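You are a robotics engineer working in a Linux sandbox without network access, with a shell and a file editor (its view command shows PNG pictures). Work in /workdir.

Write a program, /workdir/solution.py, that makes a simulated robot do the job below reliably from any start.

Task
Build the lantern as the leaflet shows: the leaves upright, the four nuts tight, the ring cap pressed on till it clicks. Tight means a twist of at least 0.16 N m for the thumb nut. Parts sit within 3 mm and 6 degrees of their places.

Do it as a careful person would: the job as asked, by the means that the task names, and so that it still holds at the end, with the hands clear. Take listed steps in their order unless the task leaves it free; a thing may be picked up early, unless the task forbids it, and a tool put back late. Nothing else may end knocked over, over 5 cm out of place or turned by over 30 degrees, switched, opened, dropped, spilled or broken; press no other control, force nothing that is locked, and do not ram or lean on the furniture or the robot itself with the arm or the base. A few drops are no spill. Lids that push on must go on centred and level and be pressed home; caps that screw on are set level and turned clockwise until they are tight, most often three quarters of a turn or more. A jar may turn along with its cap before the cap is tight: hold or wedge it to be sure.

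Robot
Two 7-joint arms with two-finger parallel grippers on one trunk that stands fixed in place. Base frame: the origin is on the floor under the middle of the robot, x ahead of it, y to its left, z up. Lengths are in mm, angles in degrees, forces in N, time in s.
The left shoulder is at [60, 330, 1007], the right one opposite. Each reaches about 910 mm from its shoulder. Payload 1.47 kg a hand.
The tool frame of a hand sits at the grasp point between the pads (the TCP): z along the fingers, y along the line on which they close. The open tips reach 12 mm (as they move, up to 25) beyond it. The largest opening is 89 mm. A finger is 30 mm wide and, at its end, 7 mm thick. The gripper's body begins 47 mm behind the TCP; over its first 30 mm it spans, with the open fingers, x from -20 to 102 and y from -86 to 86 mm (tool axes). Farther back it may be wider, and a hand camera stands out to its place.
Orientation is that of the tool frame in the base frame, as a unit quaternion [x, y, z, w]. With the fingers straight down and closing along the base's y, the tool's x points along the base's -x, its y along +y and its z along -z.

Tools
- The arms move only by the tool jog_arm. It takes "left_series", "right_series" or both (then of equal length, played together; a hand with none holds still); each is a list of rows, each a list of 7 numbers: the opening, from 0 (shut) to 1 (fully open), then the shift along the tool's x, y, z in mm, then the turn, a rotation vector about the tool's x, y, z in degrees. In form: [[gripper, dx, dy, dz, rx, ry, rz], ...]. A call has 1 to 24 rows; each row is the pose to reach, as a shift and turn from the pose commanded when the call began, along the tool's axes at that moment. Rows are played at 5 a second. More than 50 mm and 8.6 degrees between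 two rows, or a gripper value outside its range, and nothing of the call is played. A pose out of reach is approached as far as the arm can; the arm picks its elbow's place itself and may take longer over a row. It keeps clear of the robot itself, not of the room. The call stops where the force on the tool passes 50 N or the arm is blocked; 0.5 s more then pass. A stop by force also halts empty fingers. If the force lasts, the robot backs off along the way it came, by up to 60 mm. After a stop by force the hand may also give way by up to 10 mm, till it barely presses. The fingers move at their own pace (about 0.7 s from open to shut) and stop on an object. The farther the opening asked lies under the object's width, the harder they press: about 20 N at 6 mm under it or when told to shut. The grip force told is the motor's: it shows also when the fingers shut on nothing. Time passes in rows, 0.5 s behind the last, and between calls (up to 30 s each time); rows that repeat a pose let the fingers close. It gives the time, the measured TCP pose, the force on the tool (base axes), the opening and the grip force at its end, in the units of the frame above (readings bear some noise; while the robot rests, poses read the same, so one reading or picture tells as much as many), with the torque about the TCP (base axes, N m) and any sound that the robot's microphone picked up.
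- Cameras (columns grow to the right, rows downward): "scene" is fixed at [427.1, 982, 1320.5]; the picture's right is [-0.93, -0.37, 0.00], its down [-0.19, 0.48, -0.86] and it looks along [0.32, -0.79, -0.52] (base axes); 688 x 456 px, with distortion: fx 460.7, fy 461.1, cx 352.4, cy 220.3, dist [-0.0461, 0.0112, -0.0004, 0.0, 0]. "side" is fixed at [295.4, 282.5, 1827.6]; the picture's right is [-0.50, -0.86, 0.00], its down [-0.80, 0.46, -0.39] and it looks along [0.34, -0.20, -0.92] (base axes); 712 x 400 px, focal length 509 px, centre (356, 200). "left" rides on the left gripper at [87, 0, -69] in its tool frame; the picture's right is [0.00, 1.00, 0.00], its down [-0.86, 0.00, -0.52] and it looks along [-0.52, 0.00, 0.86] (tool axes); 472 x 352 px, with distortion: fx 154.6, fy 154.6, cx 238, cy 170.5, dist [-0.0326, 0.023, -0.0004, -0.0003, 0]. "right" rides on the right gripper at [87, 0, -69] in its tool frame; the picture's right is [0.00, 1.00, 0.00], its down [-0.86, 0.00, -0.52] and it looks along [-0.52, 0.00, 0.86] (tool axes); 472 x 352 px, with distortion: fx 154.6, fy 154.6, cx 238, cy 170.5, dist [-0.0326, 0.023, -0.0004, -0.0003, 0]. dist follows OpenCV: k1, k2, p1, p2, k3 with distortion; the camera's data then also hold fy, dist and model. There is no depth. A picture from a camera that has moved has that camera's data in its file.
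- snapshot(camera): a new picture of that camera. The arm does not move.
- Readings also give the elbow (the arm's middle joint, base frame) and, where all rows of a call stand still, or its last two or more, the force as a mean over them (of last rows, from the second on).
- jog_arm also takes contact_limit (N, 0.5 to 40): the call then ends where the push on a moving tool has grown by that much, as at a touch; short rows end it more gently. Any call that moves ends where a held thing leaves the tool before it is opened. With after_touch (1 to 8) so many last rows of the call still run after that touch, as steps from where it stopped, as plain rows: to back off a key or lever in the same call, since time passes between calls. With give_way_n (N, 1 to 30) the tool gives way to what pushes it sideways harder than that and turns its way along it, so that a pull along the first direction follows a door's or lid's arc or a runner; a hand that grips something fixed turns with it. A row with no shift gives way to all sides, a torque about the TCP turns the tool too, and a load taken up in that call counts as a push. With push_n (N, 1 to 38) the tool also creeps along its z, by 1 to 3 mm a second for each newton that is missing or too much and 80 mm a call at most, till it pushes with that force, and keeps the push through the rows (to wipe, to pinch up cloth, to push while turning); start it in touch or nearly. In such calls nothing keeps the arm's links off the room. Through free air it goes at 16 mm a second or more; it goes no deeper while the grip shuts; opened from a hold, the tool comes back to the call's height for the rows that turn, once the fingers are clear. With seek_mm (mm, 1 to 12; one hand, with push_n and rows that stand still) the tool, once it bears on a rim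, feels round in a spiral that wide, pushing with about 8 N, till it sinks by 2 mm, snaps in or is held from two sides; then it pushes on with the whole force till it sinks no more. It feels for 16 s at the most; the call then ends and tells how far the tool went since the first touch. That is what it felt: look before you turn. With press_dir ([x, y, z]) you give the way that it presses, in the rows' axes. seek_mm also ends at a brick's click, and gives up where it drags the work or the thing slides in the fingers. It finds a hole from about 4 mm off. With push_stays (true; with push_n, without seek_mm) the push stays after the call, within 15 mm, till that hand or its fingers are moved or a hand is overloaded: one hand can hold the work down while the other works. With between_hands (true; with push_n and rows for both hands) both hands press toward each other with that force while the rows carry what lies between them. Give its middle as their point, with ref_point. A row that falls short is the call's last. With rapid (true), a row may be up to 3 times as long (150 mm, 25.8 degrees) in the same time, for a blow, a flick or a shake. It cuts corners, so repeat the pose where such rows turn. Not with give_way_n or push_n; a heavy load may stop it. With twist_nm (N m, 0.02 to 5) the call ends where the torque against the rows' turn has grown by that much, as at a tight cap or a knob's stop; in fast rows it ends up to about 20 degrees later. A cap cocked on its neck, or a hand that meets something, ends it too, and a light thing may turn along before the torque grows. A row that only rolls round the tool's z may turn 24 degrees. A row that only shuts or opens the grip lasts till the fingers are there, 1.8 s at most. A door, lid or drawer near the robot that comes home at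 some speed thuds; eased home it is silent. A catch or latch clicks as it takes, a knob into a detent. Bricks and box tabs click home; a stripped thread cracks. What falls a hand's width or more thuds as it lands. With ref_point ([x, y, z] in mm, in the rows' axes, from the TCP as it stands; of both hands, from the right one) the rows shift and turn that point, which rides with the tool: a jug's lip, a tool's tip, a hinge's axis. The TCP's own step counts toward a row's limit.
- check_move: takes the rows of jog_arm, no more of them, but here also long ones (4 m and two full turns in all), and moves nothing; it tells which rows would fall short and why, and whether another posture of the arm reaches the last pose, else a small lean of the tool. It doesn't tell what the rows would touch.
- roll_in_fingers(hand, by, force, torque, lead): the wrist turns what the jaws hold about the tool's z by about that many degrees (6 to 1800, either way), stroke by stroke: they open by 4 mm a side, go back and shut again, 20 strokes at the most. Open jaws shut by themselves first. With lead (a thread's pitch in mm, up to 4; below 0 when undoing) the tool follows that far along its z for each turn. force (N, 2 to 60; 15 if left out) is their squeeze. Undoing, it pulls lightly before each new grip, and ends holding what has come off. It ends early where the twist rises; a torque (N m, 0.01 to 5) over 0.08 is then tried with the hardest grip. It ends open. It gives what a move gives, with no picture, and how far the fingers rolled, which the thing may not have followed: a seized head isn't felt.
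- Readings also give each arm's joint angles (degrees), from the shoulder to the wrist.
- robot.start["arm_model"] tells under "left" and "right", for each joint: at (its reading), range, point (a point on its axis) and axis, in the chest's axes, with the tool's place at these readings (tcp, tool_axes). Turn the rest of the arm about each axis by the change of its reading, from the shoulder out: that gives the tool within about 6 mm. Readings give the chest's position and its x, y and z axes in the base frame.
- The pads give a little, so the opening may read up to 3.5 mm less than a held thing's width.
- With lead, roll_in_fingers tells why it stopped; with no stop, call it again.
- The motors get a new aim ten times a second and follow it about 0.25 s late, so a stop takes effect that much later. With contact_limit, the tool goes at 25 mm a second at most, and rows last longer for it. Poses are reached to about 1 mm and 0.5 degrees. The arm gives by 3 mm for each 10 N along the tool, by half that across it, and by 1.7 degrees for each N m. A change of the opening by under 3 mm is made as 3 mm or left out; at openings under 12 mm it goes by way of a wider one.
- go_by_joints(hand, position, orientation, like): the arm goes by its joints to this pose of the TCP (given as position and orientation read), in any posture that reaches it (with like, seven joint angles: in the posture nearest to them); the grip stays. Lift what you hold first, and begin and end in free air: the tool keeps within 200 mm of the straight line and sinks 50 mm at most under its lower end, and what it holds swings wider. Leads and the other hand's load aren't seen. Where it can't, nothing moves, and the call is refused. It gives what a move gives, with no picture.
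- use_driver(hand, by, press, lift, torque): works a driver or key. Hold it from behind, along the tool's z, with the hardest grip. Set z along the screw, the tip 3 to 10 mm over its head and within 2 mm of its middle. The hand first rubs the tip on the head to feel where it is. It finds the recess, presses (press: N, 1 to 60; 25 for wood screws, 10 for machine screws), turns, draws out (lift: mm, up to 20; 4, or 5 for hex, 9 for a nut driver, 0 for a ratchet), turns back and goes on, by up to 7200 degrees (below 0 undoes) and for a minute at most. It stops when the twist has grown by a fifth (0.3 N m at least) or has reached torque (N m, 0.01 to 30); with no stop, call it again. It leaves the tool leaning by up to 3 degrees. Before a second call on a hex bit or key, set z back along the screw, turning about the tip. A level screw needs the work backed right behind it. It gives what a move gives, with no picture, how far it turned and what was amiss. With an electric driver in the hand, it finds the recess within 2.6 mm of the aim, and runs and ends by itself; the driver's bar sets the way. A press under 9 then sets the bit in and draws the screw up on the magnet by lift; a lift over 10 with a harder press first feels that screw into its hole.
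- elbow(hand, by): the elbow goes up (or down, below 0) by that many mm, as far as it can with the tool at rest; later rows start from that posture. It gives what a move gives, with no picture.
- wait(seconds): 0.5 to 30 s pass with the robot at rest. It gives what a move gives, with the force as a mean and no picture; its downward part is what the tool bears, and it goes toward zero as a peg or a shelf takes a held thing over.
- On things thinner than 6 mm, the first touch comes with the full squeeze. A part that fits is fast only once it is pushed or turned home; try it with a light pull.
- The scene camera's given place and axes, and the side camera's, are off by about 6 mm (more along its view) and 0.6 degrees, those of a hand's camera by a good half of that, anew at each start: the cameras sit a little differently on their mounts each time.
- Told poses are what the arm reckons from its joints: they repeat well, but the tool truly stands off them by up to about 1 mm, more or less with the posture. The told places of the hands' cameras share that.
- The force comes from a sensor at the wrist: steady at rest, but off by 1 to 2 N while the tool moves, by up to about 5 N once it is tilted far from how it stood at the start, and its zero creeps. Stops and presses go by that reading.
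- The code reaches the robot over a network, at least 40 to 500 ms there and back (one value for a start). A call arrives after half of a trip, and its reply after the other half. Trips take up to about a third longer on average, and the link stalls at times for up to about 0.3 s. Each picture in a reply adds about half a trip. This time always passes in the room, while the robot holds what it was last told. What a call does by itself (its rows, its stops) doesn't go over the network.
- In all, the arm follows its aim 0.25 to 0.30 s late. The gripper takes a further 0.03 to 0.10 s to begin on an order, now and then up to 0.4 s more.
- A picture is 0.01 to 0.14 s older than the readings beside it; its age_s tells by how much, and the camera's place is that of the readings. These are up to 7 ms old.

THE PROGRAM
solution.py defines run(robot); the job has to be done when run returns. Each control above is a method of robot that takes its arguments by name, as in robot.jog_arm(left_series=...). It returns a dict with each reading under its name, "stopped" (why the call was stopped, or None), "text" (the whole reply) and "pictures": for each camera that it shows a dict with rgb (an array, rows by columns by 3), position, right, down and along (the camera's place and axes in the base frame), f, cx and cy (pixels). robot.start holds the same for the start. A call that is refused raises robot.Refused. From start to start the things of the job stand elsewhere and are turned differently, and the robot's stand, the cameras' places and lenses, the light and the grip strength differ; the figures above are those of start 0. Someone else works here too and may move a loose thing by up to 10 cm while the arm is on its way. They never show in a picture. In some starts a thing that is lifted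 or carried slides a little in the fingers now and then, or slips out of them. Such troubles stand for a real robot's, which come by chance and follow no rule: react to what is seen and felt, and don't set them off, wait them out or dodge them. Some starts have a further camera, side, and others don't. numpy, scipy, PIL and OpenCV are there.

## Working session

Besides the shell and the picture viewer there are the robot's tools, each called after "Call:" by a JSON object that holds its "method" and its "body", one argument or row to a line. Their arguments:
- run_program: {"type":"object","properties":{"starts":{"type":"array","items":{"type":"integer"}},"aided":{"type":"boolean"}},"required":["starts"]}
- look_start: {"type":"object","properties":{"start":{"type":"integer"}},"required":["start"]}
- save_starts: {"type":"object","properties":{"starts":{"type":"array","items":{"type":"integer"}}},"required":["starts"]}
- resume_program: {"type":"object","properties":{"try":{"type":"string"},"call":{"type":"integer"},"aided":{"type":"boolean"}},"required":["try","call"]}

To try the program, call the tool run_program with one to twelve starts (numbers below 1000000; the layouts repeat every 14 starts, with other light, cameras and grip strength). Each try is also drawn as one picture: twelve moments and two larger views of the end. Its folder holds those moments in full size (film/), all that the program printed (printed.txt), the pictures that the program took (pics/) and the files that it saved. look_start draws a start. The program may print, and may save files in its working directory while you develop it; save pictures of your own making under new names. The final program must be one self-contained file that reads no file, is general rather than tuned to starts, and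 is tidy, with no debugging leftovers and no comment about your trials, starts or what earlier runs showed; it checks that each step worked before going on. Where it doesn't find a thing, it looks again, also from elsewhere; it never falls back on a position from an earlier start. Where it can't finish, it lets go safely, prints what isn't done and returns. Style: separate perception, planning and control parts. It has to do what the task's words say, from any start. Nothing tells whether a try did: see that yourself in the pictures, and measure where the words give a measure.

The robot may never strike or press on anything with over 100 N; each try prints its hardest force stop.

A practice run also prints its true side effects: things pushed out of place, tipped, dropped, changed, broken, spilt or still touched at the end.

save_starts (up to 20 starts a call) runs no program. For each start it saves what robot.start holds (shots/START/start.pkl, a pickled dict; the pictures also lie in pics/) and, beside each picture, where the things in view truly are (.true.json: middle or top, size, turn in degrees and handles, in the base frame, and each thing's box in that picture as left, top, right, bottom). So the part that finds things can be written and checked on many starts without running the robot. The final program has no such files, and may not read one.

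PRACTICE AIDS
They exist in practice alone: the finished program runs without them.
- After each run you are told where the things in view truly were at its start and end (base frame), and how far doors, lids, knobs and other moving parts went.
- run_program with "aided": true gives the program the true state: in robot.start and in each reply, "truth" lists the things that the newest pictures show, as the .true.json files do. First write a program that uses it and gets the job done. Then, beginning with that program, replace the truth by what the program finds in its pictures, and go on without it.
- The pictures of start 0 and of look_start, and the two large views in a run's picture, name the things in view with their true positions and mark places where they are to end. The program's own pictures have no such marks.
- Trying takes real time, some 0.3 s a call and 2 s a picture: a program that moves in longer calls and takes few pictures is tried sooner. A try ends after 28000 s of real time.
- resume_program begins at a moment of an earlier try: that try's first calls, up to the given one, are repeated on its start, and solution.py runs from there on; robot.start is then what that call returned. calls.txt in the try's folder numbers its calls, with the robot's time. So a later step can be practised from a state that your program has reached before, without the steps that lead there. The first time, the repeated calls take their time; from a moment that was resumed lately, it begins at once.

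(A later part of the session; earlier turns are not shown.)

Call:
{"method": "run_program", "body": {
  "starts": [101,106,107,108,109,110,111,112,113]
}}

```text
start 101: the program ran to its end; ended at 3971 s after 1488 calls; force stops 0; side effects: ln cap on the floor; picture: runs/028_start101/film.png
truly, at the start (base frame, mm): lantern base middle [752.0, 56.0, 822.0], turned 45.0 degrees; candle dish middle [567.0, 81.0, 750.0], turned -83.0 degrees; lantern candle middle [599.0, 147.0, 778.0], turned 1.0 degrees; corner post middle [614.0, -376.0, 808.0], turned 86.0 degrees; leaf pane middle [683.0, 369.0, 805.0], turned -1.0 degrees; corner post middle [609.0, -442.0, 808.0], turned 86.0 degrees; leaf pane middle [682.0, 321.0, 805.0], turned -1.0 degrees; corner post middle [688.0, -381.0, 808.0], turned 86.0 degrees; leaf pane middle [682.0, 273.0, 805.0], turned -1.0 degrees; corner post middle [683.0, -447.0, 808.0], turned 86.0 degrees; leaf pane middle [681.0, 225.0, 805.0], turned -1.0 degrees; lantern roof middle [620.0, -233.0, 774.0], turned -83.0 degrees; ring cap middle [557.0, 340.0, 767.0], turned 76.0 degrees; thumb nut middle [577.0, -45.0, 748.0], turned 65.0 degrees; thumb nut middle [536.0, -112.0, 748.0], turned -54.0 degrees; thumb nut middle [645.0, -90.0, 748.0], turned -104.0 degrees
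truly, at the end (base frame, mm): lantern base middle [573.0, 47.0, 822.0], turned 48.0 degrees; candle dish middle [572.0, 47.0, 767.0], turned 9.0 degrees; lantern candle middle [571.0, 47.0, 799.0], turned -41.0 degrees; corner post middle [577.0, -35.0, 819.0], turned 48.0 degrees; leaf pane middle [530.0, 86.0, 821.0], turned 48.0 degrees; corner post middle [568.0, 129.0, 819.0], turned -132.0 degrees; leaf pane middle [617.0, 9.0, 821.0], turned 48.0 degrees; corner post middle [491.0, 43.0, 819.0], turned -43.0 degrees; leaf pane middle [611.0, 90.0, 821.0], turned -42.0 degrees; corner post middle [655.0, 52.0, 819.0], turned 139.0 degrees; leaf pane middle [534.0, 4.0, 821.0], turned -42.0 degrees; lantern roof middle [572.0, 47.0, 916.0], turned -42.0 degrees; ring cap middle [385.0, 161.0, 27.0], turned -65.0 degrees; thumb nut middle [491.0, 43.0, 899.0], turned 60.0 degrees; thumb nut middle [655.0, 52.0, 899.0], turned -17.0 degrees; thumb nut middle [577.0, -35.0, 899.0], turned -52.0 degrees
Stopped: no cap is to be found. Not mounted: 1 x cap.

start 106: the program ran to its end; ended at 2667 s after 868 calls; force stops 0; side effects: none; picture: runs/028_start106/film.png
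truly, at the start (base frame, mm): lantern base middle [877.0, 54.0, 822.0], turned -40.0 degrees; candle dish middle [592.0, 205.0, 750.0], turned -100.0 degrees; lantern candle middle [613.0, 282.0, 778.0], turned 0.0 degrees; corner post middle [596.0, -376.0, 808.0], turned 80.0 degrees; leaf pane middle [735.0, 362.0, 805.0], turned 7.0 degrees; corner post middle [585.0, -441.0, 808.0], turned 80.0 degrees; leaf pane middle [741.0, 314.0, 805.0], turned 7.0 degrees; corner post middle [669.0, -389.0, 808.0], turned 80.0 degrees; leaf pane middle [747.0, 267.0, 805.0], turned 7.0 degrees; corner post middle [657.0, -454.0, 808.0], turned 80.0 degrees; leaf pane middle [753.0, 219.0, 805.0], turned 7.0 degrees; lantern roof middle [675.0, -211.0, 774.0], turned -179.0 degrees; ring cap middle [623.0, 441.0, 767.0], turned 90.0 degrees; thumb nut middle [685.0, -38.0, 748.0], turned 13.0 degrees; thumb nut middle [624.0, 126.0, 748.0], turned -47.0 degrees; thumb nut middle [715.0, 25.0, 748.0], turned 49.0 degrees
truly, at the end (base frame, mm): lantern base middle [611.0, 102.0, 822.0], turned -46.0 degrees; candle dish middle [611.0, 103.0, 767.0], turned -71.0 degrees; lantern candle middle [611.0, 103.0, 799.0], turned 89.0 degrees; corner post middle [610.0, 20.0, 819.0], turned 44.0 degrees; leaf pane middle [570.0, 144.0, 821.0], turned 44.0 degrees; corner post middle [613.0, 185.0, 819.0], turned -136.0 degrees; leaf pane middle [569.0, 62.0, 821.0], turned -46.0 degrees; corner post middle [529.0, 104.0, 819.0], turned -45.0 degrees; leaf pane middle [653.0, 143.0, 822.0], turned -46.0 degrees; corner post middle [694.0, 101.0, 819.0], turned 134.0 degrees; leaf pane middle [652.0, 61.0, 821.0], turned 44.0 degrees; lantern roof middle [611.0, 102.0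, 916.0], turned -137.0 degrees; ring cap middle [611.0, 102.0, 969.0], turned 44.0 degrees; thumb nut middle [610.0, 20.0, 899.0], turned -53.0 degrees; thumb nut middle [529.0, 104.0, 899.0], turned -55.0 degrees; thumb nut middle [613.0, 184.0, 899.0], turned 34.0 degrees
The lantern is built.

start 107: the program ran to its end; ended at 2213 s after 768 calls; force stops 0; side effects: none; picture: runs/028_start107/film.png
truly, at the start (base frame, mm): lantern base middle [680.0, 128.0, 822.0], turned 170.0 degrees; candle dish middle [570.0, 307.0, 750.0], turned -91.0 degrees; lantern candle middle [673.0, 622.0, 778.0], turned 160.0 degrees; corner post middle [699.0, -246.0, 808.0], turned 114.0 degrees; leaf pane middle [672.0, 543.0, 805.0], turned 0.0 degrees; corner post middle [726.0, -307.0, 808.0], turned 114.0 degrees; leaf pane middle [672.0, 495.0, 805.0], turned 0.0 degrees; corner post middle [766.0, -216.0, 808.0], turned 114.0 degrees; leaf pane middle [671.0, 447.0, 805.0], turned 0.0 degrees; corner post middle [793.0, -276.0, 808.0], turned 114.0 degrees; leaf pane middle [671.0, 399.0, 805.0], turned 0.0 degrees; lantern roof middle [740.0, -66.0, 774.0], turned -85.0 degrees; ring cap middle [559.0, 443.0, 767.0], turned 16.0 degrees; thumb nut middle [655.0, 326.0, 748.0], turned -30.0 degrees; thumb nut middle [549.0, 187.0, 748.0], turned 27.0 degrees; thumb nut middle [761.0, 249.0, 748.0], turned -79.0 degrees
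truly, at the end (base frame, mm): lantern base middle [592.0, 151.0, 822.0], turned -170.0 degrees; candle dish middle [593.0, 151.0, 767.0], turned -85.0 degrees; lantern candle middle [594.0, 152.0, 799.0], turned 127.0 degrees; corner post middle [546.0, 84.0, 819.0], turned 11.0 degrees; leaf pane middle [603.0, 95.0, 821.0], turned 10.0 degrees; corner post middle [660.0, 105.0, 819.0], turned 100.0 degrees; leaf pane middle [536.0, 142.0, 821.0], turned -80.0 degrees; corner post middle [525.0, 198.0, 819.0], turned -80.0 degrees; leaf pane middle [650.0, 162.0, 821.0], turned -80.0 degrees; corner post middle [639.0, 219.0, 819.0], turned -170.0 degrees; leaf pane middle [583.0, 208.0, 821.0], turned 10.0 degrees; lantern roof middle [592.0, 150.0, 916.0], turned -80.0 degrees; ring cap middle [592.0, 150.0, 969.0], turned 10.0 degrees; thumb nut middle [546.0, 84.0, 899.0], turned -135.0 degrees; thumb nut middle [660.0, 104.0, 899.0], turned 37.0 degrees; thumb nut middle [525.0, 198.0, 899.0], turned -140.0 degrees
The lantern is built.

start 108: the program ran to its end; ended at 2646 s after 880 calls; force stops 0; side effects: none; picture: runs/028_start108/film.png
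truly, at the start (base frame, mm): lantern base middle [718.0, 135.0, 822.0], turned -179.0 degrees; candle dish middle [540.0, 126.0, 750.0], turned -157.0 degrees; lantern candle middle [689.0, 530.0, 778.0], turned 168.0 degrees; corner post middle [718.0, -298.0, 808.0], turned 79.0 degrees; leaf pane middle [680.0, 411.0, 805.0], turned 0.0 degrees; corner post middle [706.0, -362.0, 808.0], turned 79.0 degrees; leaf pane middle [680.0, 363.0, 805.0], turned 0.0 degrees; corner post middle [791.0, -311.0, 808.0], turned 79.0 degrees; leaf pane middle [680.0, 315.0, 805.0], turned 0.0 degrees; corner post middle [779.0, -376.0, 808.0], turned 79.0 degrees; leaf pane middle [680.0, 267.0, 805.0], turned 0.0 degrees; lantern roof middle [641.0, -100.0, 774.0], turned -91.0 degrees; ring cap middle [578.0, 498.0, 767.0], turned 14.0 degrees; thumb nut middle [524.0, 1.0, 748.0], turned -164.0 degrees; thumb nut middle [578.0, 34.0, 748.0], turned 1.0 degrees; thumb nut middle [771.0, -146.0, 748.0], turned 107.0 degrees
truly, at the end (base frame, mm): lantern base middle [598.0, 121.0, 822.0], turned 159.0 degrees; candle dish middle [597.0, 121.0, 767.0], turned -148.0 degrees; lantern candle middle [597.0, 121.0, 799.0], turned 132.0 degrees; corner post middle [523.0, 88.0, 819.0], turned -21.0 degrees; leaf pane middle [577.0, 67.0, 821.0], turned -21.0 degrees; corner post middle [564.0, 197.0, 819.0], turned -111.0 degrees; leaf pane middle [544.0, 143.0, 821.0], turned 69.0 degrees; corner post middle [631.0, 46.0, 819.0], turned 69.0 degrees; leaf pane middle [652.0, 101.0, 821.0], turned -111.0 degrees; corner post middle [673.0, 155.0, 819.0], turned 158.0 degrees; leaf pane middle [619.0, 176.0, 821.0], turned -21.0 degrees; lantern roof middle [599.0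, 121.0, 916.0], turned -111.0 degrees; ring cap middle [599.0, 121.0, 969.0], turned -20.0 degrees; thumb nut middle [632.0, 46.0, 899.0], turned -140.0 degrees; thumb nut middle [565.0, 196.0, 899.0], turned -143.0 degrees; thumb nut middle [673.0, 155.0, 899.0], turned 45.0 degrees
The lantern is built.

start 109: the program ran to its end; ended at 2455 s after 757 calls; force stops 0; side effects: none; picture: runs/028_start109/film.png
truly, at the start (base frame, mm): lantern base middle [799.0, 147.0, 822.0], turned 0.0 degrees; candle dish middle [543.0, 138.0, 750.0], turned 79.0 degrees; lantern candle middle [599.0, 386.0, 778.0], turned -65.0 degrees; corner post middle [530.0, -160.0, 808.0], turned 98.0 degrees; leaf pane middle [752.0, 470.0, 805.0], turned -11.0 degrees; corner post middle [540.0, -225.0, 808.0], turned 98.0 degrees; leaf pane middle [744.0, 423.0, 805.0], turned -11.0 degrees; corner post middle [604.0, -149.0, 808.0], turned 98.0 degrees; leaf pane middle [735.0, 376.0, 805.0], turned -11.0 degrees; corner post middle [613.0, -215.0, 808.0], turned 98.0 degrees; leaf pane middle [726.0, 329.0, 805.0], turned -11.0 degrees; lantern roof middle [897.0, -91.0, 774.0], turned 170.0 degrees; ring cap middle [629.0, 602.0, 767.0], turned 88.0 degrees; thumb nut middle [679.0, 242.0, 748.0], turned 92.0 degrees; thumb nut middle [546.0, 65.0, 748.0], turned 166.0 degrees; thumb nut middle [592.0, 220.0, 748.0], turned -64.0 degrees
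truly, at the end (base frame, mm): lantern base middle [573.0, 45.0, 822.0], turned -10.0 degrees; candle dish middle [574.0, 45.0, 767.0], turned 85.0 degrees; lantern candle middle [574.0, 46.0, 799.0], turned -135.0 degrees; corner post middle [621.0, -22.0, 819.0], turned 80.0 degrees; leaf pane middle [631.0, 36.0, 821.0], turned -100.0 degrees; corner post middle [507.0, -2.0, 819.0], turned -10.0 degrees; leaf pane middle [565.0, -12.0, 821.0], turned -10.0 degrees; corner post middle [640.0, 93.0, 819.0], turned 170.0 degrees; leaf pane middle [583.0, 103.0, 821.0], turned -10.0 degrees; corner post middle [526.0, 112.0, 819.0], turned -99.0 degrees; leaf pane middle [517.0, 55.0, 821.0], turned -100.0 degrees; lantern roof middle [573.0, 45.0, 916.0], turned 170.0 degrees; ring cap middle [573.0, 45.0, 969.0], turned -10.0 degrees; thumb nut middle [506.0, -3.0, 899.0], turned 56.0 degrees; thumb nut middle [640.0, 92.0, 899.0], turned 128.0 degrees; thumb nut middle [526.0, 112.0, 899.0], turned -117.0 degrees
The lantern is built.

start 110: the program ran to its end; ended at 2754 s after 874 calls; force stops 0; side effects: none; picture: runs/028_start110/film.png
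truly, at the start (base frame, mm): lantern base middle [692.0, 62.0, 822.0], turned -98.0 degrees; candle dish middle [851.0, 144.0, 750.0], turned -71.0 degrees; lantern candle middle [577.0, 233.0, 778.0], turned 31.0 degrees; corner post middle [647.0, -315.0, 808.0], turned 65.0 degrees; leaf pane middle [690.0, 352.0, 805.0], turned -1.0 degrees; corner post middle [619.0, -375.0, 808.0], turned 65.0 degrees; leaf pane middle [689.0, 304.0, 805.0], turned -1.0 degrees; corner post middle [714.0, -346.0, 808.0], turned 65.0 degrees; leaf pane middle [688.0, 256.0, 805.0], turned -1.0 degrees; corner post middle [686.0, -406.0, 808.0], turned 65.0 degrees; leaf pane middle [687.0, 208.0, 805.0], turned -1.0 degrees; lantern roof middle [630.0, -170.0, 774.0], turned -90.0 degrees; ring cap middle [769.0, 439.0, 767.0], turned -12.0 degrees; thumb nut middle [516.0, -110.0, 748.0], turned -59.0 degrees; thumb nut middle [829.0, -35.0, 748.0], turned -49.0 degrees; thumb nut middle [542.0, -3.0, 748.0], turned 116.0 degrees
truly, at the end (base frame, mm): lantern base middle [570.0, 65.0, 822.0], turned -120.0 degrees; candle dish middle [569.0, 65.0, 767.0], turned -76.0 degrees; lantern candle middle [568.0, 65.0, 799.0], turned 167.0 degrees; corner post middle [548.0, 144.0, 819.0], turned -120.0 degrees; leaf pane middle [598.0, 116.0, 821.0], turned -30.0 degrees; corner post middle [591.0, -14.0, 819.0], turned 62.0 degrees; leaf pane middle [620.0, 37.0, 821.0], turned 60.0 degrees; corner post middle [490.0, 43.0, 819.0], turned -30.0 degrees; leaf pane middle [540.0, 14.0, 821.0], turned -30.0 degrees; corner post middle [649.0, 86.0, 819.0], turned 150.0 degrees; leaf pane middle [520.0, 94.0, 821.0], turned 60.0 degrees; lantern roof middle [570.0, 64.0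, 916.0], turned -30.0 degrees; ring cap middle [570.0, 64.0, 969.0], turned -29.0 degrees; thumb nut middle [548.0, 144.0, 899.0], turned -53.0 degrees; thumb nut middle [591.0, -14.0, 899.0], turned -72.0 degrees; thumb nut middle [491.0, 44.0, 899.0], turned 115.0 degrees
The lantern is built.

start 111: the program ran to its end; ended at 2676 s after 963 calls; force stops 0; side effects: none; picture: runs/028_start111/film.png
truly, at the start (base frame, mm): lantern base middle [830.0, 13.0, 822.0], turned 129.0 degrees; candle dish middle [594.0, 23.0, 750.0], turned -85.0 degrees; lantern candle middle [633.0, 332.0, 778.0], turned 174.0 degrees; corner post middle [586.0, -399.0, 808.0], turned 102.0 degrees; leaf pane middle [776.0, 370.0, 805.0], turned -13.0 degrees; corner post middle [600.0, -463.0, 808.0], turned 102.0 degrees; leaf pane middle [765.0, 323.0, 805.0], turned -13.0 degrees; corner post middle [659.0, -383.0, 808.0], turned 102.0 degrees; leaf pane middle [754.0, 276.0, 805.0], turned -13.0 degrees; corner post middle [672.0, -448.0, 808.0], turned 102.0 degrees; leaf pane middle [744.0, 229.0, 805.0], turned -13.0 degrees; lantern roof middle [697.0, -211.0, 774.0], turned -102.0 degrees; ring cap middle [672.0, 467.0, 767.0], turned 153.0 degrees; thumb nut middle [635.0, 178.0, 748.0], turned 145.0 degrees; thumb nut middle [685.0, 32.0, 748.0], turned 167.0 degrees; thumb nut middle [585.0, 103.0, 748.0], turned -75.0 degrees
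truly, at the end (base frame, mm): lantern base middle [605.0, 106.0, 822.0], turned 116.0 degrees; candle dish middle [604.0, 106.0, 767.0], turned -119.0 degrees; lantern candle middle [604.0, 106.0, 799.0], turned 106.0 degrees; corner post middle [578.0, 28.0, 819.0], turned 26.0 degrees; leaf pane middle [552.0, 81.0, 822.0], turned -64.0 degrees; corner post middle [682.0, 79.0, 819.0], turned 116.0 degrees; leaf pane middle [657.0, 130.0, 821.0], turned -64.0 degrees; corner post middle [527.0, 132.0, 819.0], turned -64.0 degrees; leaf pane middle [630.0, 53.0, 821.0], turned 26.0 degrees; corner post middle [631.0, 183.0, 819.0], turned -154.0 degrees; leaf pane middle [579.0, 157.0, 821.0], turned 26.0 degrees; lantern roof middle [605.0, 105.0, 916.0], turned -64.0 degrees; ring cap middle [605.0, 105.0, 969.0], turned 115.0 degrees; thumb nut middle [682.0, 79.0, 899.0], turned 11.0 degrees; thumb nut middle [631.0, 183.0, 899.0], turned 78.0 degrees; thumb nut middle [527.0, 132.0, 899.0], turned -87.0 degrees
The lantern is built.

start 112: the program ran to its end; ended at 2943 s after 1000 calls; force stops 0; side effects: none; picture: runs/028_start112/film.png
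truly, at the start (base frame, mm): lantern base middle [777.0, 69.0, 822.0], turned 174.0 degrees; candle dish middle [630.0, 552.0, 750.0], turned 82.0 degrees; lantern candle middle [540.0, 83.0, 778.0], turned -55.0 degrees; corner post middle [597.0, -261.0, 808.0], turned 68.0 degrees; leaf pane middle [697.0, 452.0, 805.0], turned -3.0 degrees; corner post middle [572.0, -322.0, 808.0], turned 68.0 degrees; leaf pane middle [694.0, 404.0, 805.0], turned -3.0 degrees; corner post middle [665.0, -289.0, 808.0], turned 68.0 degrees; leaf pane middle [691.0, 356.0, 805.0], turned -3.0 degrees; corner post middle [640.0, -350.0, 808.0], turned 68.0 degrees; leaf pane middle [688.0, 308.0, 805.0], turned -3.0 degrees; lantern roof middle [638.0, -132.0, 774.0], turned -93.0 degrees; ring cap middle [732.0, 220.0, 767.0], turned 34.0 degrees; thumb nut middle [860.0, 219.0, 748.0], turned -4.0 degrees; thumb nut middle [581.0, 206.0, 748.0], turned 79.0 degrees; thumb nut middle [605.0, 31.0, 748.0], turned 179.0 degrees
truly, at the end (base frame, mm): lantern base middle [605.0, 101.0, 822.0], turned 113.0 degrees; candle dish middle [605.0, 101.0, 767.0], turned 0.0 degrees; lantern candle middle [605.0, 100.0, 799.0], turned -93.0 degrees; corner post middle [575.0, 25.0, 819.0], turned 23.0 degrees; leaf pane middle [552.0, 78.0, 821.0], turned -67.0 degrees; corner post middle [681.0, 70.0, 819.0], turned 113.0 degrees; leaf pane middle [582.0, 154.0, 821.0], turned 23.0 degrees; corner post middle [529.0, 131.0, 819.0], turned -66.0 degrees; leaf pane middle [659.0, 124.0, 821.0], turned -67.0 degrees; corner post middle [636.0, 177.0, 819.0], turned -157.0 degrees; leaf pane middle [628.0, 47.0, 821.0], turned 23.0 degrees; lantern roof middle [605.0, 100.0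, 916.0], turned -67.0 degrees; ring cap middle [605.0, 100.0, 969.0], turned -66.0 degrees; thumb nut middle [681.0, 70.0, 899.0], turned -55.0 degrees; thumb nut middle [529.0, 132.0, 899.0], turned 19.0 degrees; thumb nut middle [636.0, 177.0, 899.0], turned -38.0 degrees
The lantern is built.

start 113: the program ran to its end; ended at 2459 s after 847 calls; force stops 0; side effects: none; picture: runs/028_start113/film.png
truly, at the start (base frame, mm): lantern base middle [716.0, 207.0, 822.0], turned -170.0 degrees; candle dish middle [616.0, 603.0, 750.0], turned -146.0 degrees; lantern candle middle [510.0, 205.0, 778.0], turned -144.0 degrees; corner post middle [686.0, -229.0, 808.0], turned 103.0 degrees; leaf pane middle [736.0, 563.0, 805.0], turned 3.0 degrees; corner post middle [701.0, -293.0, 808.0], turned 103.0 degrees; leaf pane middle [738.0, 515.0, 805.0], turned 3.0 degrees; corner post middle [758.0, -212.0, 808.0], turned 103.0 degrees; leaf pane middle [740.0, 467.0, 805.0], turned 3.0 degrees; corner post middle [773.0, -277.0, 808.0], turned 103.0 degrees; leaf pane middle [742.0, 419.0, 805.0], turned 3.0 degrees; lantern roof middle [741.0, -65.0, 774.0], turned -96.0 degrees; ring cap middle [551.0, 499.0, 767.0], turned 60.0 degrees; thumb nut middle [588.0, 290.0, 748.0], turned -49.0 degrees; thumb nut middle [599.0, 139.0, 748.0], turned -95.0 degrees; thumb nut middle [553.0, 118.0, 748.0], turned 99.0 degrees
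truly, at the end (base frame, mm): lantern base middle [588.0, 153.0, 822.0], turned 170.0 degrees; candle dish middle [589.0, 153.0, 767.0], turned 175.0 degrees; lantern candle middle [589.0, 152.0, 799.0], turned -138.0 degrees; corner post middle [521.0, 105.0, 819.0], turned -9.0 degrees; leaf pane middle [598.0, 210.0, 821.0], turned -9.0 degrees; corner post middle [541.0, 220.0, 819.0], turned -100.0 degrees; leaf pane middle [579.0, 95.0, 821.0], turned -9.0 degrees; corner post middle [636.0, 86.0, 819.0], turned 80.0 degrees; leaf pane middle [531.0, 163.0, 821.0], turned -100.0 degrees; corner post middle [655.0, 200.0, 819.0], turned 169.0 degrees; leaf pane middle [645.0, 143.0, 821.0], turned -100.0 degrees; lantern roof middle [589.0, 153.0, 916.0], turned -100.0 degrees; ring cap middle [589.0, 153.0, 969.0], turned -7.0 degrees; thumb nut middle [636.0, 86.0, 899.0], turned -147.0 degrees; thumb nut middle [541.0, 219.0, 899.0], turned 70.0 degrees; thumb nut middle [655.0, 200.0, 899.0], turned 75.0 degrees
The lantern is built.
```

```bash
cd /workdir; python3 dev/sum.py 028 | cut -c1-420; grep -n "== c" runs/028_start101/log.txt | tail -8; awk '/== c1[6-9]|== c2/{f=1} f' runs/028_start101/log.txt | grep -v "roll\|stopped\|  v0" | cut -c1-220 | tail -70
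```

```text
# 028_start101 |disL 0v |nutR 0v |nutL -1v |canL 1v |TOWL6 ?pane0.44 |disL 4 3 3s 3 3 3s 3s 3 3 2 1 0 |canL 13s 0 |posR 0 |posR !LOST r t 669.3 [ 613.7 -224.9 1054.4] d [-0.87 -0.61 0.45] F [0.2 0.8  !!(c05 v020 Trouble('the post has left the fingers')) EXpos90 |posR142 2v EXpos0 |posR 37s 0 |posR18 99s 4 4 4s 4s 0s |posR12 3s 0 |panL 0 |panL 0 |panL f5.0 2 |panL ?pane0.20 !!(c12 v043 Trouble("the pane isn't where it
# 028_start106 |disL 0v |nutL12 0v |nutR ?nut0.01 !!(c01 v004 Trouble("the nut isn't where it was")) ?pane0.46 ?pane0.48 EXnut0 |nutL 1v |nutR 0v |TOWL30 |TOWL0 ?pane0.38 |disL 3 0 |canL 0 |posR6 6s 4s 0 |posR turn0.48 4s 0 |posR30 0 |posR30 44s 0 |panL6 ?pane0.40 f1.6 0 |panL6 0 |panL6 0 |panL12 !off 0 |rooR12 0 |nutL 4 0 T22 |nutR 4s 0s 0s 0 T22 |nutL 0 !off T22 |nutR30 !off 0v |nutL 4 0 T22 |capL 0s 0 snap0.3
# 028_start107 |nutL 0v |TOWL0 |disL 3 4 5 3s 2s 2 0 |canL f6.4 0 leads [1.57 1.   1.   0.46] |posR6 1 0s 0 !off |posR30 0 |posR30 turn0.33 v021:g0(-1,-0,0°|39,85) f33.9 turn0.33 0 !off |posR18 16v |posL 16s 0 |panL 0 |panL turn0.43 0 |panL 0 |panL ?pane0.47 f21.5 0 |rooR18 0 !off |nutL 0s 1 T22 |nutL 2s 0 T22 |nutL 0s 0 T22 |nutL 2s 0 T22 |capL 6 6 7 6 4s 0 snap-0.3
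# 028_start108 |disL 0v |nutL !LOST l t 138.8 [550.6 217. 969.2] d [ 0.47 -0. 0.76] F [0. 0.1 0.3] M  !!(c01 v003 Trouble('the nut has left the fingers')) EXnut0 !off |nutL 0v |TOWL0 |disL 1s 0 |canL 0 |posR 95 0 0 0 0 0 0 0 0 0 0 |posR24 v020:g0(1,-0,-0°|39,76) 142s 7s 0 !off |posR24 !LOST r t 803.0 [ 718.3 -160.9 1058.4] d [-1.94 -0.98 0.46] F [0.4 0.1  !!(c07 v022 Trouble('the post has left the fingers')) EXpos0 |
# 028_start109 |disL 0v |nutR 0v |nutL !off 0v |TOWL18 ?base0.22 ?base0.32 ?base0.32 ?base0.32 ?base0.32 |disL 4 4s 3s 3s 2 |canL 0 |posR 4s 0 |posR6 4s 2s 2 0 |posR6 turn0.63 2 0 |posL18 16s 2 0 |panL turn0.15 0 |panL6 f2.2 v032:g2(-0,4,0°|96,73) 1s 1 |panL6 !off 0s 0 |panL12 f1.5 0 |rooR48 !off 0 !off |nutL 2s 0s 0 T22 |nutL 0s 0 T22 |nutL 3s 0 T22 |nutR 4s 0s 0 T22 |capL 4 0 snap-0.4
# 028_start110 |nutR 0v |TOWL0 ?pane0.30 ?pane0.44 EXpan1 |disL24 0v |disL !move failed l t 399.2 [554.3 434.9 794.8] d [0.4 0. 0.3] F [-0.5 0.2 0 !!(c02 v006 Trouble("the left hand didn't get where it was sent (stopped in row 5 (left hand):) EXdis0 |disL 4 3 4 5 5 5 3 3 0 |canL 0 !off !off |posR 0s 0 |posR 0 |posR12 82s 0 |posR24 0 |panL 0 |panL ?pane0.49 0 |panL ?pane0.49 v036:g2(-0,-5,0°|93,66) f2.0 0 |panL !off t
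# 028_start111 |disL !off 0v |nutL 0v |nutR12 0v |nutL 0v |TOWL24 |TOWL0 |disL 4s 2 0 |canL ?candle0.09 !!(c03 v014 Trouble("the candle isn't where it was")) EXcan0 |canL 0 |posR6 126 1 0 |posR24 126 2s 2 0 |posR24 turn0.20 1 0 |posR30 3s 0 |panL6 120 120 0 |panL6 ?pane0.48 120 120 0s 0 |panL12 0 |panL12 2s 0 |rooR12 0s 0 |nutL 5 5 4 0 T22 |nutR 2s 0 T22 |nutL 3s 0s 0 !off T22 |nutL12 0v |nutL 3s 3 2 3 3s 3 3s 3s 3 3
# 028_start112 |nutL 0v |nutL !LOST l t 130.7 [606.4 31.3 793.8] d [ 0.3 0.3 -0. ] F [ 0. -0.2 0.2] M !!(c01 v003 Trouble('the nut has left the fingers')) EXnut90 |nutL110 0v ?pane0.49 EXnut90 |canL 3v |TOWR18 ?base0.13 ?base0.38 ?base0.38 ?base0.38 ?base0.38 |disL v012:g0(-1,-0,0°|39,84) 0 |canL 0 |posR 2s 4s 0 |posR24 0 |posR18 !off turn0.13 66s 10s 4 2s 2s 0s |posR30 f2.5 0 |panL f14.4 0 |panL f5.9 120 120 0 |panL
# 028_start113 |nutL6 0v |nutR 0v |canL 0v |TOWL0 |disL 2 |canL 0 |posR6 9 0 |posR24 turn0.63 142 2 0 |posR24 10s 0 |posR12 0v |posL 0 |panL6 turn0.41 0 |panL6 ?pane0.42 0 |panL12 0 |panL6 0 |rooR18 2 !off |nutL 5 6 6 4s 2s 3 0s T22 |nutL 4 6 5s 5s 4s 0s T22 |nutL 4 5 5 4s 4 0 T22 |nutL12 1v |nutL ?nut0.00 !!(c16 v050 Trouble("the nut isn't where it was")) EXnut0 !off |nutL 0 T22 |capL 3 2s 2 snap-0.4
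528:== c17 fit_one ('nut',) t 2356.6
555:== c18 fit_one ('nut',) t 2602.1
580:== c19 fit_one ('cap',) t 2836.6
588:== c20 fit_one ('cap',) t 2862.2
607:== c21 fit_one ('cap',) t 3125.6
623:== c22 fit_one ('cap',) t 3330.0
646:== c23 fit_one ('cap',) t 3543.3
664:== c24 fit_one ('cap',) t 3754.3
EXAMINE cap [571.69  46.43 959.1 ] lean 0
  sighting cap [571.68  46.11 959.21   0.04] score 0.03 sup 0.03
  confirm base [571.78  46.57 740.     0.    -0.    48.18] moved [ 0.   -0.01 -0.  ] sup 0.63
  sighting cap [571.5   45.79 959.21   0.03] score 0.04 sup 0.04
  confirm base [571.74  46.64 740.     0.    -0.    48.2 ] moved [ 0.04  0.03 -0.  ] sup 0.63
  sighting cap [571.66  45.76 960.21   0.06] score 0.04 sup 0.04
STOCK base [571.72  46.64 740.     0.    -0.    48.2 ] {'cap': 1} t 3314.2
TROUBLE Trouble('no cap is to be found')
== c22 fit_one ('cap',) t 3330.0
  confirm base [571.91  46.49 740.     0.    -0.    48.18] moved [ 0.19 -0.15 -0.  ] sup 0.63
  sighting cap [637.45 159.94 921.17  45.  ] score 0.27 sup 0.06
  sighting cap [571.85  46.51 960.08   0.  ] score 0.02 sup 0.02
EXAMINE cap [637.45 159.94 921.17] lean 45
  off r t 3385.3 [ 552.9   90.3 1051.7] d [-2.09  0.3   1.7 ] F [ 0.5 -0.3  1. ] M [0.03 0.07 0.02] w 88.8
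  off r t 3398.3 [ 422.3 -431.  1048.6] d [ 2.3 -1.  -1.4] F [0.8 0.4 1. ] M [-0.07  0.12  0.01] w 88.8
  off l t 3403.6 [ 635.4  158.7 1048.9] d [-2.05 -1.24 -1.6 ] F [-0.6 -0.3 -0.2] M [ 0.04 -0.09  0.01] w 88.8
  sighting cap [571.81  46.44 958.86   0.  ] score 0.03 sup 0.03
EXAMINE cap [571.81  46.44 958.86] lean 0
  off l t 3429.2 [ 421.6  430.3 1051.8] d [1.6 0.3 1.8] F [-0.2 -0.6 -0.4] M [ 0.09 -0.03  0.  ] w 88.8
  off r t 3435.4 [ 573.3   45.7 1048.2] d [ 1.49 -0.74 -2.1 ] F [0.8 0.2 0.8] M [-0.04  0.1   0.01] w 88.8
  sighting cap [571.82  46.2  958.87   0.01] score 0.04 sup 0.04
  off r t 3444.7 [ 417.6 -429.8 1051.6] d [-2.4  0.2  1.6] F [1.  0.2 0.7] M [-0.03  0.14  0.01] w 88.8
  off r t 3460.1 [ 541.7  -20.4 1011. ] d [ 1.7 -0.4  1. ] F [ 1.  -0.5  0.6] M [0.04 0.15 0.06] w 88.8
  off l t 3478.9 [ 681.3   81.  1012.5] d [1.3 1.  2.5] F [-0.6 -0.3 -0.4] M [ 0.02 -0.09  0.01] w 88.8
  confirm base [571.82  46.52 740.     0.    -0.    48.19] moved [-0.07  0.   -0.  ] sup 0.64
  sighting cap [571.78  46.1  958.92   0.04] score 0.04 sup 0.04
  off l t 3524.1 [ 639.7    9.9 1007.4] d [-0.3 -0.1 -2.6] F [-0.5 -0.1 -0.5] M [ 0.   -0.1  -0.01] w 88.8
  confirm base [571.77  46.6  740.     0.    -0.    48.19] moved [ 0.02  0.05 -0.  ] sup 0.64
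  sighting cap [571.58  45.86 960.27   0.06] score 0.05 sup 0.05
STOCK base [571.76  46.62 740.     0.    -0.    48.2 ] {'cap': 1} t 3528.5
TROUBLE Trouble('no cap is to be found')
== c23 fit_one ('cap',) t 3543.3
  off l t 3579.4 [ 660.4  150.3 1012. ] d [0.4 0.3 2. ] F [-0.9 -0.2 -0.8] M [-0.01 -0.16  0.02] w 88.8
  confirm base [571.88  46.49 740.     0.    -0.    48.19] moved [ 0.13 -0.13 -0.  ] sup 0.63
  sighting cap [633.75 159.22 921.17  45.  ] score 0.27 sup 0.07
  sighting cap [571.85  46.79 961.2    0.01] score 0.03 sup 0.03
EXAMINE cap [633.75 159.22 921.17] lean 45
  off r t 3598.2 [ 554.5   90.2 1051.9] d [ 0.62 -0.95  1.7 ] F [ 0.7 -0.2 -0.1] M [0.   0.09 0.01] w 88.8
  off r t 3611.4 [ 418.9 -429.8 1048.2] d [-1.1  0.2 -1.8] F [ 0.7 -0.2  0.2] M [0.01 0.1  0.  ] w 88.8
  sighting cap [571.94  46.52 959.08   0.  ] score 0.02 sup 0.02
EXAMINE cap [571.94  46.52 959.08] lean 0
  sighting cap [572.01  46.07 959.2    0.05] score 0.03 sup 0.03
  confirm base [571.82  46.53 740.     0.    -0.    48.2 ] moved [-0.04  0.05 -0.  ] sup 0.63
  sighting cap [571.43  45.82 959.96   0.08] score 0.04 sup 0.04
  off r t 3713.5 [ 560.2 -201.4 1011.5] d [ 0.2 -1.4  1.5] F [ 0.7 -0.7  0.2] M [0.06 0.1  0.01] w 88.8
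  confirm base [571.83  46.64 740.     0.    -0.    48.21] moved [ 0.03  0.05 -0.  ] sup 0.63
  sighting cap [571.6   45.87 960.62   0.08] score 0.04 sup 0.04
STOCK base [571.81  46.66 740.     0.    -0.    48.22] {'cap': 1} t 3741.2
TROUBLE Trouble('no cap is to be found')
== c24 fit_one ('cap',) t 3754.3
  off l t 3785.3 [ 680.4  368.  1010.7] d [ 0.4 -2.   0.7] F [-0.8 -0.4 -0.4] M [ 0.04 -0.12  0.02] w 88.8
  confirm base [571.89  46.51 740.     0.    -0.    48.15] moved [ 0.08 -0.15 -0.  ] sup 0.63
  sighting cap [639.03 160.01 921.17  45.  ] score 0.27 sup 0.06
  sighting cap [571.83  46.6  959.08   0.01] score 0.03 sup 0.03
EXAMINE cap [639.03 160.01 921.17] lean 45
  sighting cap [571.77  46.56 958.4    0.02] score 0.03 sup 0.03
EXAMINE cap [571.77  46.56 958.4 ] lean 0
  off l t 3851.0 [ 417.7  428.7 1050.2] d [-2.3 -1.3  0.2] F [-0.1 -0.8  0.3] M [ 0.13 -0.01  0.01] w 88.8
  sighting cap [571.97  46.13 958.92   0.07] score 0.03 sup 0.03
  off r t 3882.6 [ 540.3  -20.  1007.9] d [ 0.3  0.  -2.1] F [ 0.7 -0.4  0.9] M [-0.02  0.14  0.05] w 88.8
  off l t 3894.9 [ 698.9  298.1 1010.4] d [-1.1 -1.9  0.4] F [-0.5 -0.9  0.1] M [ 0.12 -0.06  0.03] w 88.8
  confirm base [571.84  46.49 740.     0.    -0.    48.16] moved [-0.02 -0.03 -0.  ] sup 0.63
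  sighting cap [571.78  45.86 958.75   0.07] score 0.04 sup 0.04
  off l t 3940.3 [ 661.   231.2 1008.2] d [ 1.   1.2 -1.8] F [-0.6 -0.6 -0.3] M [ 0.07 -0.09  0.01] w 88.8
  off l t 3943.3 [ 561.7  151.1 1008.4] d [ 1.7  1.1 -1.6] F [ 0.  -0.9 -0.2] M [0.14 0.   0.03] w 88.8
  off l t 3946.8 [ 642.5   11.7 1008.2] d [ 2.5  1.7 -1.8] F [-0.3 -0.1 -0.3] M [ 0.   -0.06 -0.01] w 88.8
  confirm base [571.82  46.56 740.     0.    -0.    48.19] moved [ 0.04  0.04 -0.  ] sup 0.63
  sighting cap [571.89  45.77 960.13   0.06] score 0.04 sup 0.04
STOCK base [571.8   46.59 740.     0.    -0.    48.2 ] {'cap': 1} t 3951.3
TROUBLE Trouble('no cap is to be found')
```

View /workdir/runs/028_start101/film.png

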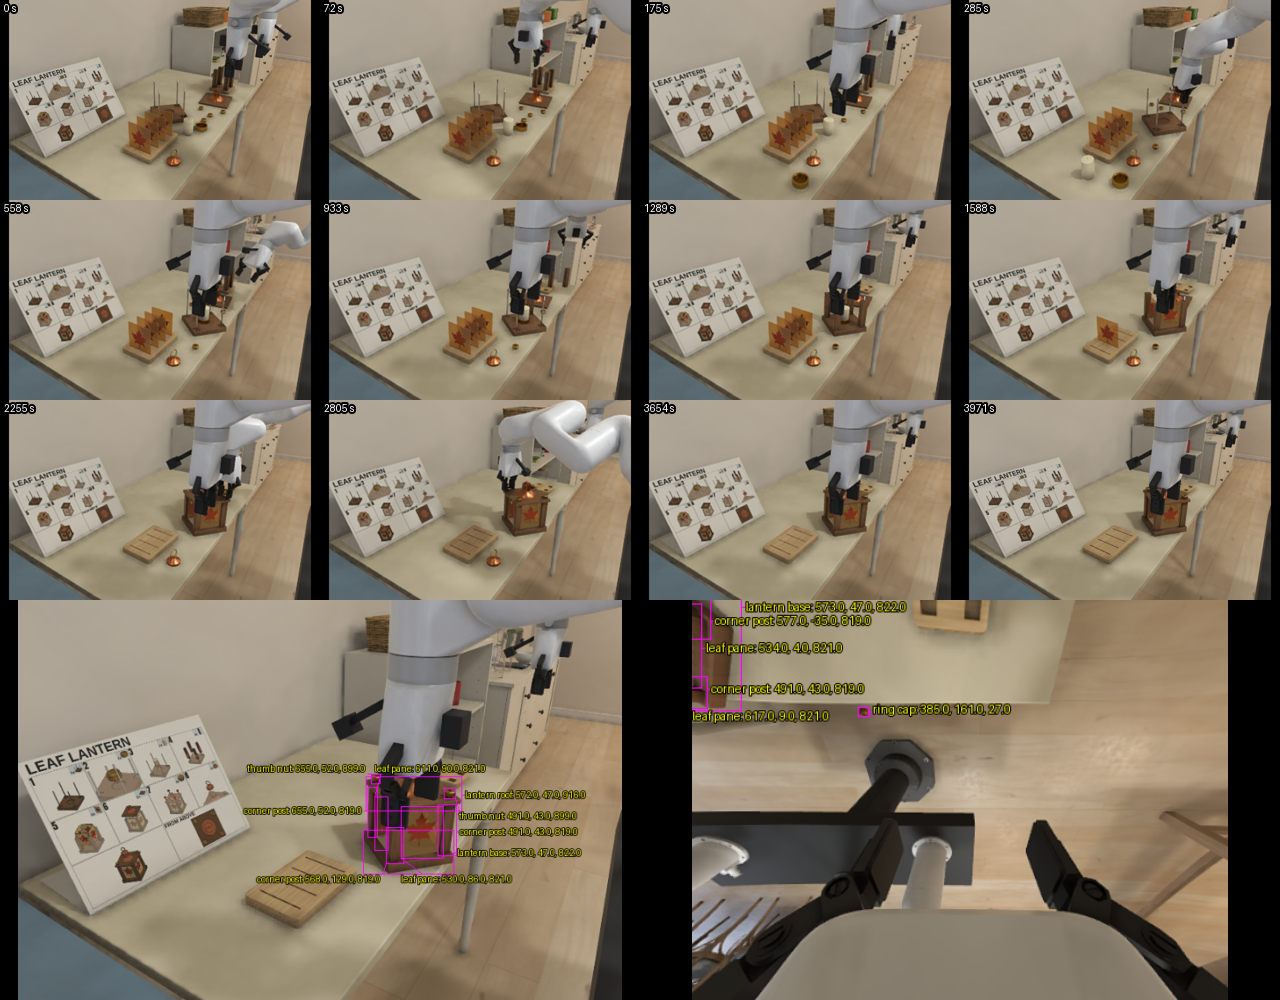

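```bash
cd /workdir; sed -n 528,590p runs/028_start101/log.txt | cut -c1-260 | grep -v "  roll"; echo; python3 dev/sum.py 028 | grep -o "LOST [lr] t [0-9.]* \[[^]]*\]\|Trouble([^)]*)\|^# [0-9a-z_]*" | paste -sd' ' | sed 's/# /\n/g'
```

```text
== c17 fit_one ('nut',) t 2356.6
PICK nut [644.42 -90.22] right cost 33 head -45 -> 33 tilt 0 to [576.14 -35.29 892.  ]
  v056 pre_nut
  confirm nut [644.79 -90.28 740.    -0.    -0.     0.  ] moved [ 0.36 -0.06 -0.  ] sup 0.76
  shut r t 2380.3 [645.  -90.5 768.6] d [-0.1 -0.1 -0.1] F [0.4 0.7 0.4] M [-0.12  0.07  0.  ] w 23.9
  weight nut 0.20
  watcher 90 200 facing 33
  v057 gauge_nut
  gauge 0 part [-0.69 -0.39 -0.02 -0.01  0.    0.  ] base [-0.57  0.26  0.    0.   -0.   -0.03] sup [0.84 0.73] [0.83]
  stopped r t 2405.8 [577.8 -40.3 931.7] d [-0.08  0.16  0.1 ] F [0.2 0.5 1. ] M [-0.12  0.08  0.01] w 23.7 stopped in row 12 (right hand): the force on the tool changed by as much as was asked; the commanded pose now lies on the row's line, as far along as th
  feel 0.2 [-0.5 -0.7  3.2]
  stopped r t 2413.9 [575.  -36.3 931.8] d [-0.16 -0.04 -0.04] F [0.5 0.7 0.7] M [-0.12  0.1   0.01] w 23.7 stopped in row 9 (right hand): the force on the tool changed by as much as was asked; the commanded pose now lies on the row's line, as far along as the
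  lower h 5.5 push [-0.8 -0.5  3.5] offset [0. 0. 0.]
  stopped r t 2418.9 [576.8 -35.4 930.5] d [0.34 0.86 0.  ] F [1.2 1.7 1. ] M [-0.14  0.11  0.  ] w 23.7 stopped in row 8 (right hand): the force on the tool changed by as much as was asked; the commanded pose now lies on the row's line, as far along as the to
  lower h 4.2 push [1.1 1.3 3.1] offset [1.3 0.  0. ]
  stopped r t 2423.7 [576.4 -34.7 930.2] d [ 0.59  0.43 -0.08] F [1.2 1.3 0.5] M [-0.13  0.03  0.01] w 23.7 stopped in row 7 (right hand): the force on the tool changed by as much as was asked; the commanded pose now lies on the row's line, as far along as the
  lower h 4.3 push [1.9 1.2 3.1] offset [0.65 1.13 0.  ]
  stopped r t 2428.6 [576.3 -35.  929.1] d [ 0.06 -0.13  0.1 ] F [ 1.8  1.6 -0.7] M [-0.19  0.11  0.  ] w 23.7 stopped in row 7 (right hand): the force on the tool changed by as much as was asked; the commanded pose now lies on the row's line, as far along as 
  lower h 2.2 push [ 0.6  0.6 -0.4] offset [1.07 1.39 0.  ]
  stopped r t 2433.4 [576.7 -34.8 926.4] d [ 0.11 -0.29  0.04] F [ 1.8 -0.2  0.5] M [-0.1   0.17  0.  ] w 23.7 stopped in row 7 (right hand): the force on the tool changed by as much as was asked; the commanded pose now lies on the row's line, as far along as 
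  lower h 0.2 push [ 0.4 -0.8  2.9] offset [1.43 1.75 0.  ]
  off l t 2441.0 [ 420.5  430.9 1047.6] d [ 0.5  0.9 -2.4] F [-0.1 -0.6 -0.3] M [ 0.11 -0.01  0.01] w 42.1
  tight 0.25 rolled 2161.0
MOUNTED nut t 2594.7
== c18 fit_one ('nut',) t 2602.1
PICK nut [ 534.71 -112.49] left cost 35 head -90 -> -27 tilt 0 to [653.4   50.42 892.  ]
  off l t 2609.4 [ 533.  -112.8 1052.2] d [-1.71 -0.31  2.3 ] F [-0.8 -0.7 -0.3] M [ 0.11 -0.1   0.  ] w 42.1
  v058 pre_nut
  confirm nut [ 534.71 -112.98  740.     -0.     -0.     -0.  ] moved [-0.   -0.49 -0.  ] sup 0.51
  shut l t 2625.4 [ 534.4 -113.2  768.5] d [0.  0.  0.2] F [-0.8 -0.4  0.1] M [ 0.08 -0.11  0.01] w 22.8
  weight nut 0.40
  watcher 210 200 facing -27
  v059 gauge_nut
  gauge 0 part [-0.65 -0.1  -0.03 -0.    0.01  0.  ] base [ 0.66  0.29  0.   -0.   -0.   -0.14] sup [0.89 0.63] [0.89]
  stopped l t 2650.5 [651.1  46.  931.7] d [ 0.36 -0.66 -0.1 ] F [-0.6 -0.6  0.4] M [ 0.11 -0.09  0.  ] w 22.8 stopped in row 12 (left hand): the force on the tool changed by as much as was asked; the commanded pose now lies on the row's line, as far along as 
  feel 0.1 [-0.9  0.5  3.3]
  stopped l t 2658.5 [652.6  51.  931.6] d [-0.42 -0.11  0.  ] F [-0.7 -1.  -0.1] M [ 0.13 -0.12  0.  ] w 22.8 stopped in row 8 (left hand): the force on the tool changed by as much as was asked; the commanded pose now lies on the row's line, as far along as t
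  lower h 5.4 push [-0.5  0.4  2.7] offset [0. 0. 0.]
  stopped l t 2663.6 [654.8  50.2 926.4] d [ 0.48 -0.91  0.  ] F [ 1.9 -2.5 -2.4] M [ 0.12 -0.17  0.01] w 22.8 stopped in row 9 (left hand): the force on the tool changed by as much as was asked; the commanded pose now lies on the row's line, as far along as t
  lower h 0.3 push [ 2.  -1.5  0.8] offset [1.3 0.  0. ]
  stopped l t 2668.1 [654.9  51.  926.5] d [ 0.18  0.19 -0.02] F [-0.7 -0.7 -0.1] M [ 0.14 -0.1   0.  ] w 22.8 stopped in row 6 (left hand): the force on the tool changed by as much as was asked; the commanded pose now lies on the row's line, as far along as t
  lower h 0.4 push [-0.7  0.9  3.4] offset [ 1.7 -0.3  0. ]
  off r t 2674.7 [ 418.7 -429.4 1052.1] d [-1.3  0.6  2.1] F [0.8 0.9 0.9] M [-0.13  0.11  0.  ] w 42.1
  tight 0.25 rolled 2171.0
MOUNTED nut t 2829.0
  off l t 2834.3 [ 417.9  428.3 1049.7] d [-2.1 -1.7 -0.3] F [-0.6 -0.8 -0.6] M [ 0.12 -0.08  0.  ] w 42.1
== c19 fit_one ('cap',) t 2836.6
PICK cap [556.73 339.98] left cost 2 head 2 -> -24 tilt 0 to [571.71  47.06 942.  ]
  v060 pre_cap
  confirm cap [557.63 340.36 740.     0.     0.    74.82] moved [ 0.9   0.38 -0.  ] sup 0.61
  shut l t 2856.0 [556.7 340.7 764.6] d [ 0.   0.  -0.5] F [-0.3 -0.6 -0.3] M [ 0.08 -0.05  0.  ] w 47.6
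  weight cap 0.80
LOST l t 2861.0 [563.3 235.9 996.5] d [ 1.25 -0.06 -0.39] F [-0.9 -0.5 -0.4] M [ 0.1  -0.14  0.  ] w 0.0 heard: thud stopped in row 14 (left hand): the held thing left the tool; the commanded pose is now the measured one
TROUBLE Trouble('the cap has left the fingers')
== c20 fit_one ('cap',) t 2862.2
  confirm base [571.87  46.61 740.     0.    -0.    48.19] moved [ 0.16 -0.45 -0.  ] sup 0.64
  sighting cap [635.01 159.08 921.17  45.  ] score 0.27 sup 0.06


028_start101 LOST r t 669.3 [ 613.7 -224.9 1054.4] Trouble('the post has left the fingers') Trouble("the pane isn't where it was") LOST l t 2861.0 [563.3 235.9 996.5] Trouble('the cap has left the fingers') Trouble('no cap is to be found') Trouble('no cap is to be found') Trouble('no cap is to be found') Trouble('no cap is to be found') Trouble('no cap is to be found') 
028_start106 Trouble("the nut isn't where it was") 
028_start107 
028_start108 LOST l t 138.8 [550.6 217. 969.2] Trouble('the nut has left the fingers') LOST r t 803.0 [ 718.3 -160.9 1058.4] Trouble('the post has left the fingers') 
028_start109 
028_start110 Trouble("the left hand didn't get where it was sent (stopped in row 5 (left hand) 
028_start111 Trouble("the candle isn't where it was") 
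028_start112 LOST l t 130.7 [606.4 31.3 793.8] Trouble('the nut has left the fingers') LOST l t 2469.2 [851.8 220.9 912.1] Trouble('the nut has left the fingers') 
028_start113 Trouble("the nut isn't where it was")
```

```bash
cd /workdir; ls runs/028_start101 | grep -v "pkl" | head; for f in runs/*/log.txt; do awk -v f=$(echo $f | cut -d/ -f2) '/^PICK/{p=$0} /^LOST/{print f, "|", substr(p,6,32), "|", substr($0,6,42)}' $f; done | tr -s ' '
```

```text
calls.txt
film
film.png
log.txt
pics
printed.txt
solution.py
013_start1 | dish [616.37 603.45] left cost 1 | l t 424.6 [616.2 602.8 882.9] d [0. 0. 0.]
015_start15 | cap [551.74 499.24] left cost 2 | l t 2152.8 [551.4 499.5 888.6] d [-0.39 -0
015_start4 | post [ 690.19 -394.63] right cos | r t 625.8 [ 620.2 -246.6 1053.4] d [-0.19 
016_start14 | roof [ 638.3 -131.6] right cost | r t 1112.0 [ 636.3 -132.1 916.4] d [ 0.58
016_start14 | nut [860.83 218.72] left cost 19 | l t 1991.8 [846.3 216.1 971.8] d [ 0.2 -0
016_start14 | nut [859.88 218.18] left cost 19 | l t 2070.8 [850.3 221.1 796.9] d [-0.19 -0
016_start25 | post [ 531.56 -160.01] right cos | r t 615.3 [ 530.9 -160.6 939. ] d [-0.03 
016_start29 | pane [744.36 419.44] left cost 1 | l t 1022.7 [743.3 419.2 987.2] d [-0.4 -0.
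017_start42 | post [ 570.84 -321.75] right cos | r t 84.7 [ 569. -326.5 1016.9] d [ 0.33 -
018_start14 | post [ 666.13 -288.58] right cos | r t 699.0 [ 660.9 -232.4 1058.9] d [-1.09 
018_start29 | nut [589.91 290.38] left cost 19 | l t 2310.8 [588.3 291.6 963.6] d [-0.73 0
018_start30 | nut [516.1 -33.16] right cost 2 | r t 204.9 [ 734.3 -270.4 952.3] d [-0.7 -
018_start30 | dish [630.7 466.05] left cost 1 | l t 416.9 [631. 465.5 927.3] d [-1. 0.
018_start30 | nut [ 838.32 -185.16] right cost | r t 2218.4 [ 830.2 -188.1 797.8] d [ 0.21
018_start36 | nut [716.2 24.86] left cost 10 | l t 148.9 [716.3 464.9 821.5] d [ 0.18 0.
018_start60 | post [ 627.16 -469.7 ] right cos | r t 767.3 [ 620.5 -404.6 1056.8] d [ 0.64 
018_start61 | nut [527.32 8.94] right cost 1 | r t 107.0 [ 524.1 -270.3 968.3] d [-0.9 
018_start61 | candle [531.27 596.64] left cost | l t 477.0 [531.1 596.7 909.6] d [-0.67 0.
018_start61 | nut [703.32 239.12] left cost 18 | l t 2010.8 [703.8 239.7 793.3] d [ 0.24 0
019_start71 | candle [509.67 204.91] left cost | l t 203.6 [510.4 205.7 941.5] d [-0.3 0.
021_start14 | candle [539.96 82.91] left cost | l t 170.9 [541.2 82.6 935.2] d [-0.4 0.
021_start25 | nut [679.55 242.83] left cost 16 | l t 1227.3 [679.5 243.1 914.4] d [-0.5 1
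021_start25 | nut [ 705.11 -180.66] right cost | r t 2073.0 [ 705.8 -180.7 955.8] d [ 0. 
027_start102 | post [ 690.89 -394.99] right cos | r t 698.1 [ 615.5 -236.1 1054.2] d [0.34 0
027_start102 | nut [ 751.61 -202.94] right cost | r t 2475.2 [ 690.5 -147.7 968.4] d [ 0.52
027_start102 | nut [525.1 239.62] left cost 20 | l t 2944.3 [525.4 241.8 876.3] d [ 0.6 0
027_start105 | dish [735.86 648.68] left cost 1 | l t 174.0 [732.1 647.6 894.9] d [0.2 0.2 0
027_start105 | nut [601.78 267.74] left cost 17 | l t 2211.7 [601.8 267.9 793.5] d [-0.4 -0.
028_start101 | post [ 687.12 -382.14] right cos | r t 669.3 [ 613.7 -224.9 1054.4] d [-0.87 
028_start101 | cap [556.73 339.98] left cost 2 | l t 2861.0 [563.3 235.9 996.5] d [ 1.25 -0
028_start108 | nut [577.46 33.7 ] left cost 2 | l t 138.8 [550.6 217. 969.2] d [ 0.47 -0.
028_start108 | post [ 791.33 -311.97] right cos | r t 803.0 [ 718.3 -160.9 1058.4] d [-1.94 
028_start112 | nut [605.53 31.05] left cost 2 | l t 130.7 [606.4 31.3 793.8] d [ 0.3 0.3
028_start112 | nut [860.62 218.52] left cost 18 | l t 2469.2 [851.8 220.9 912.1] d [ 0.6 -0.
```

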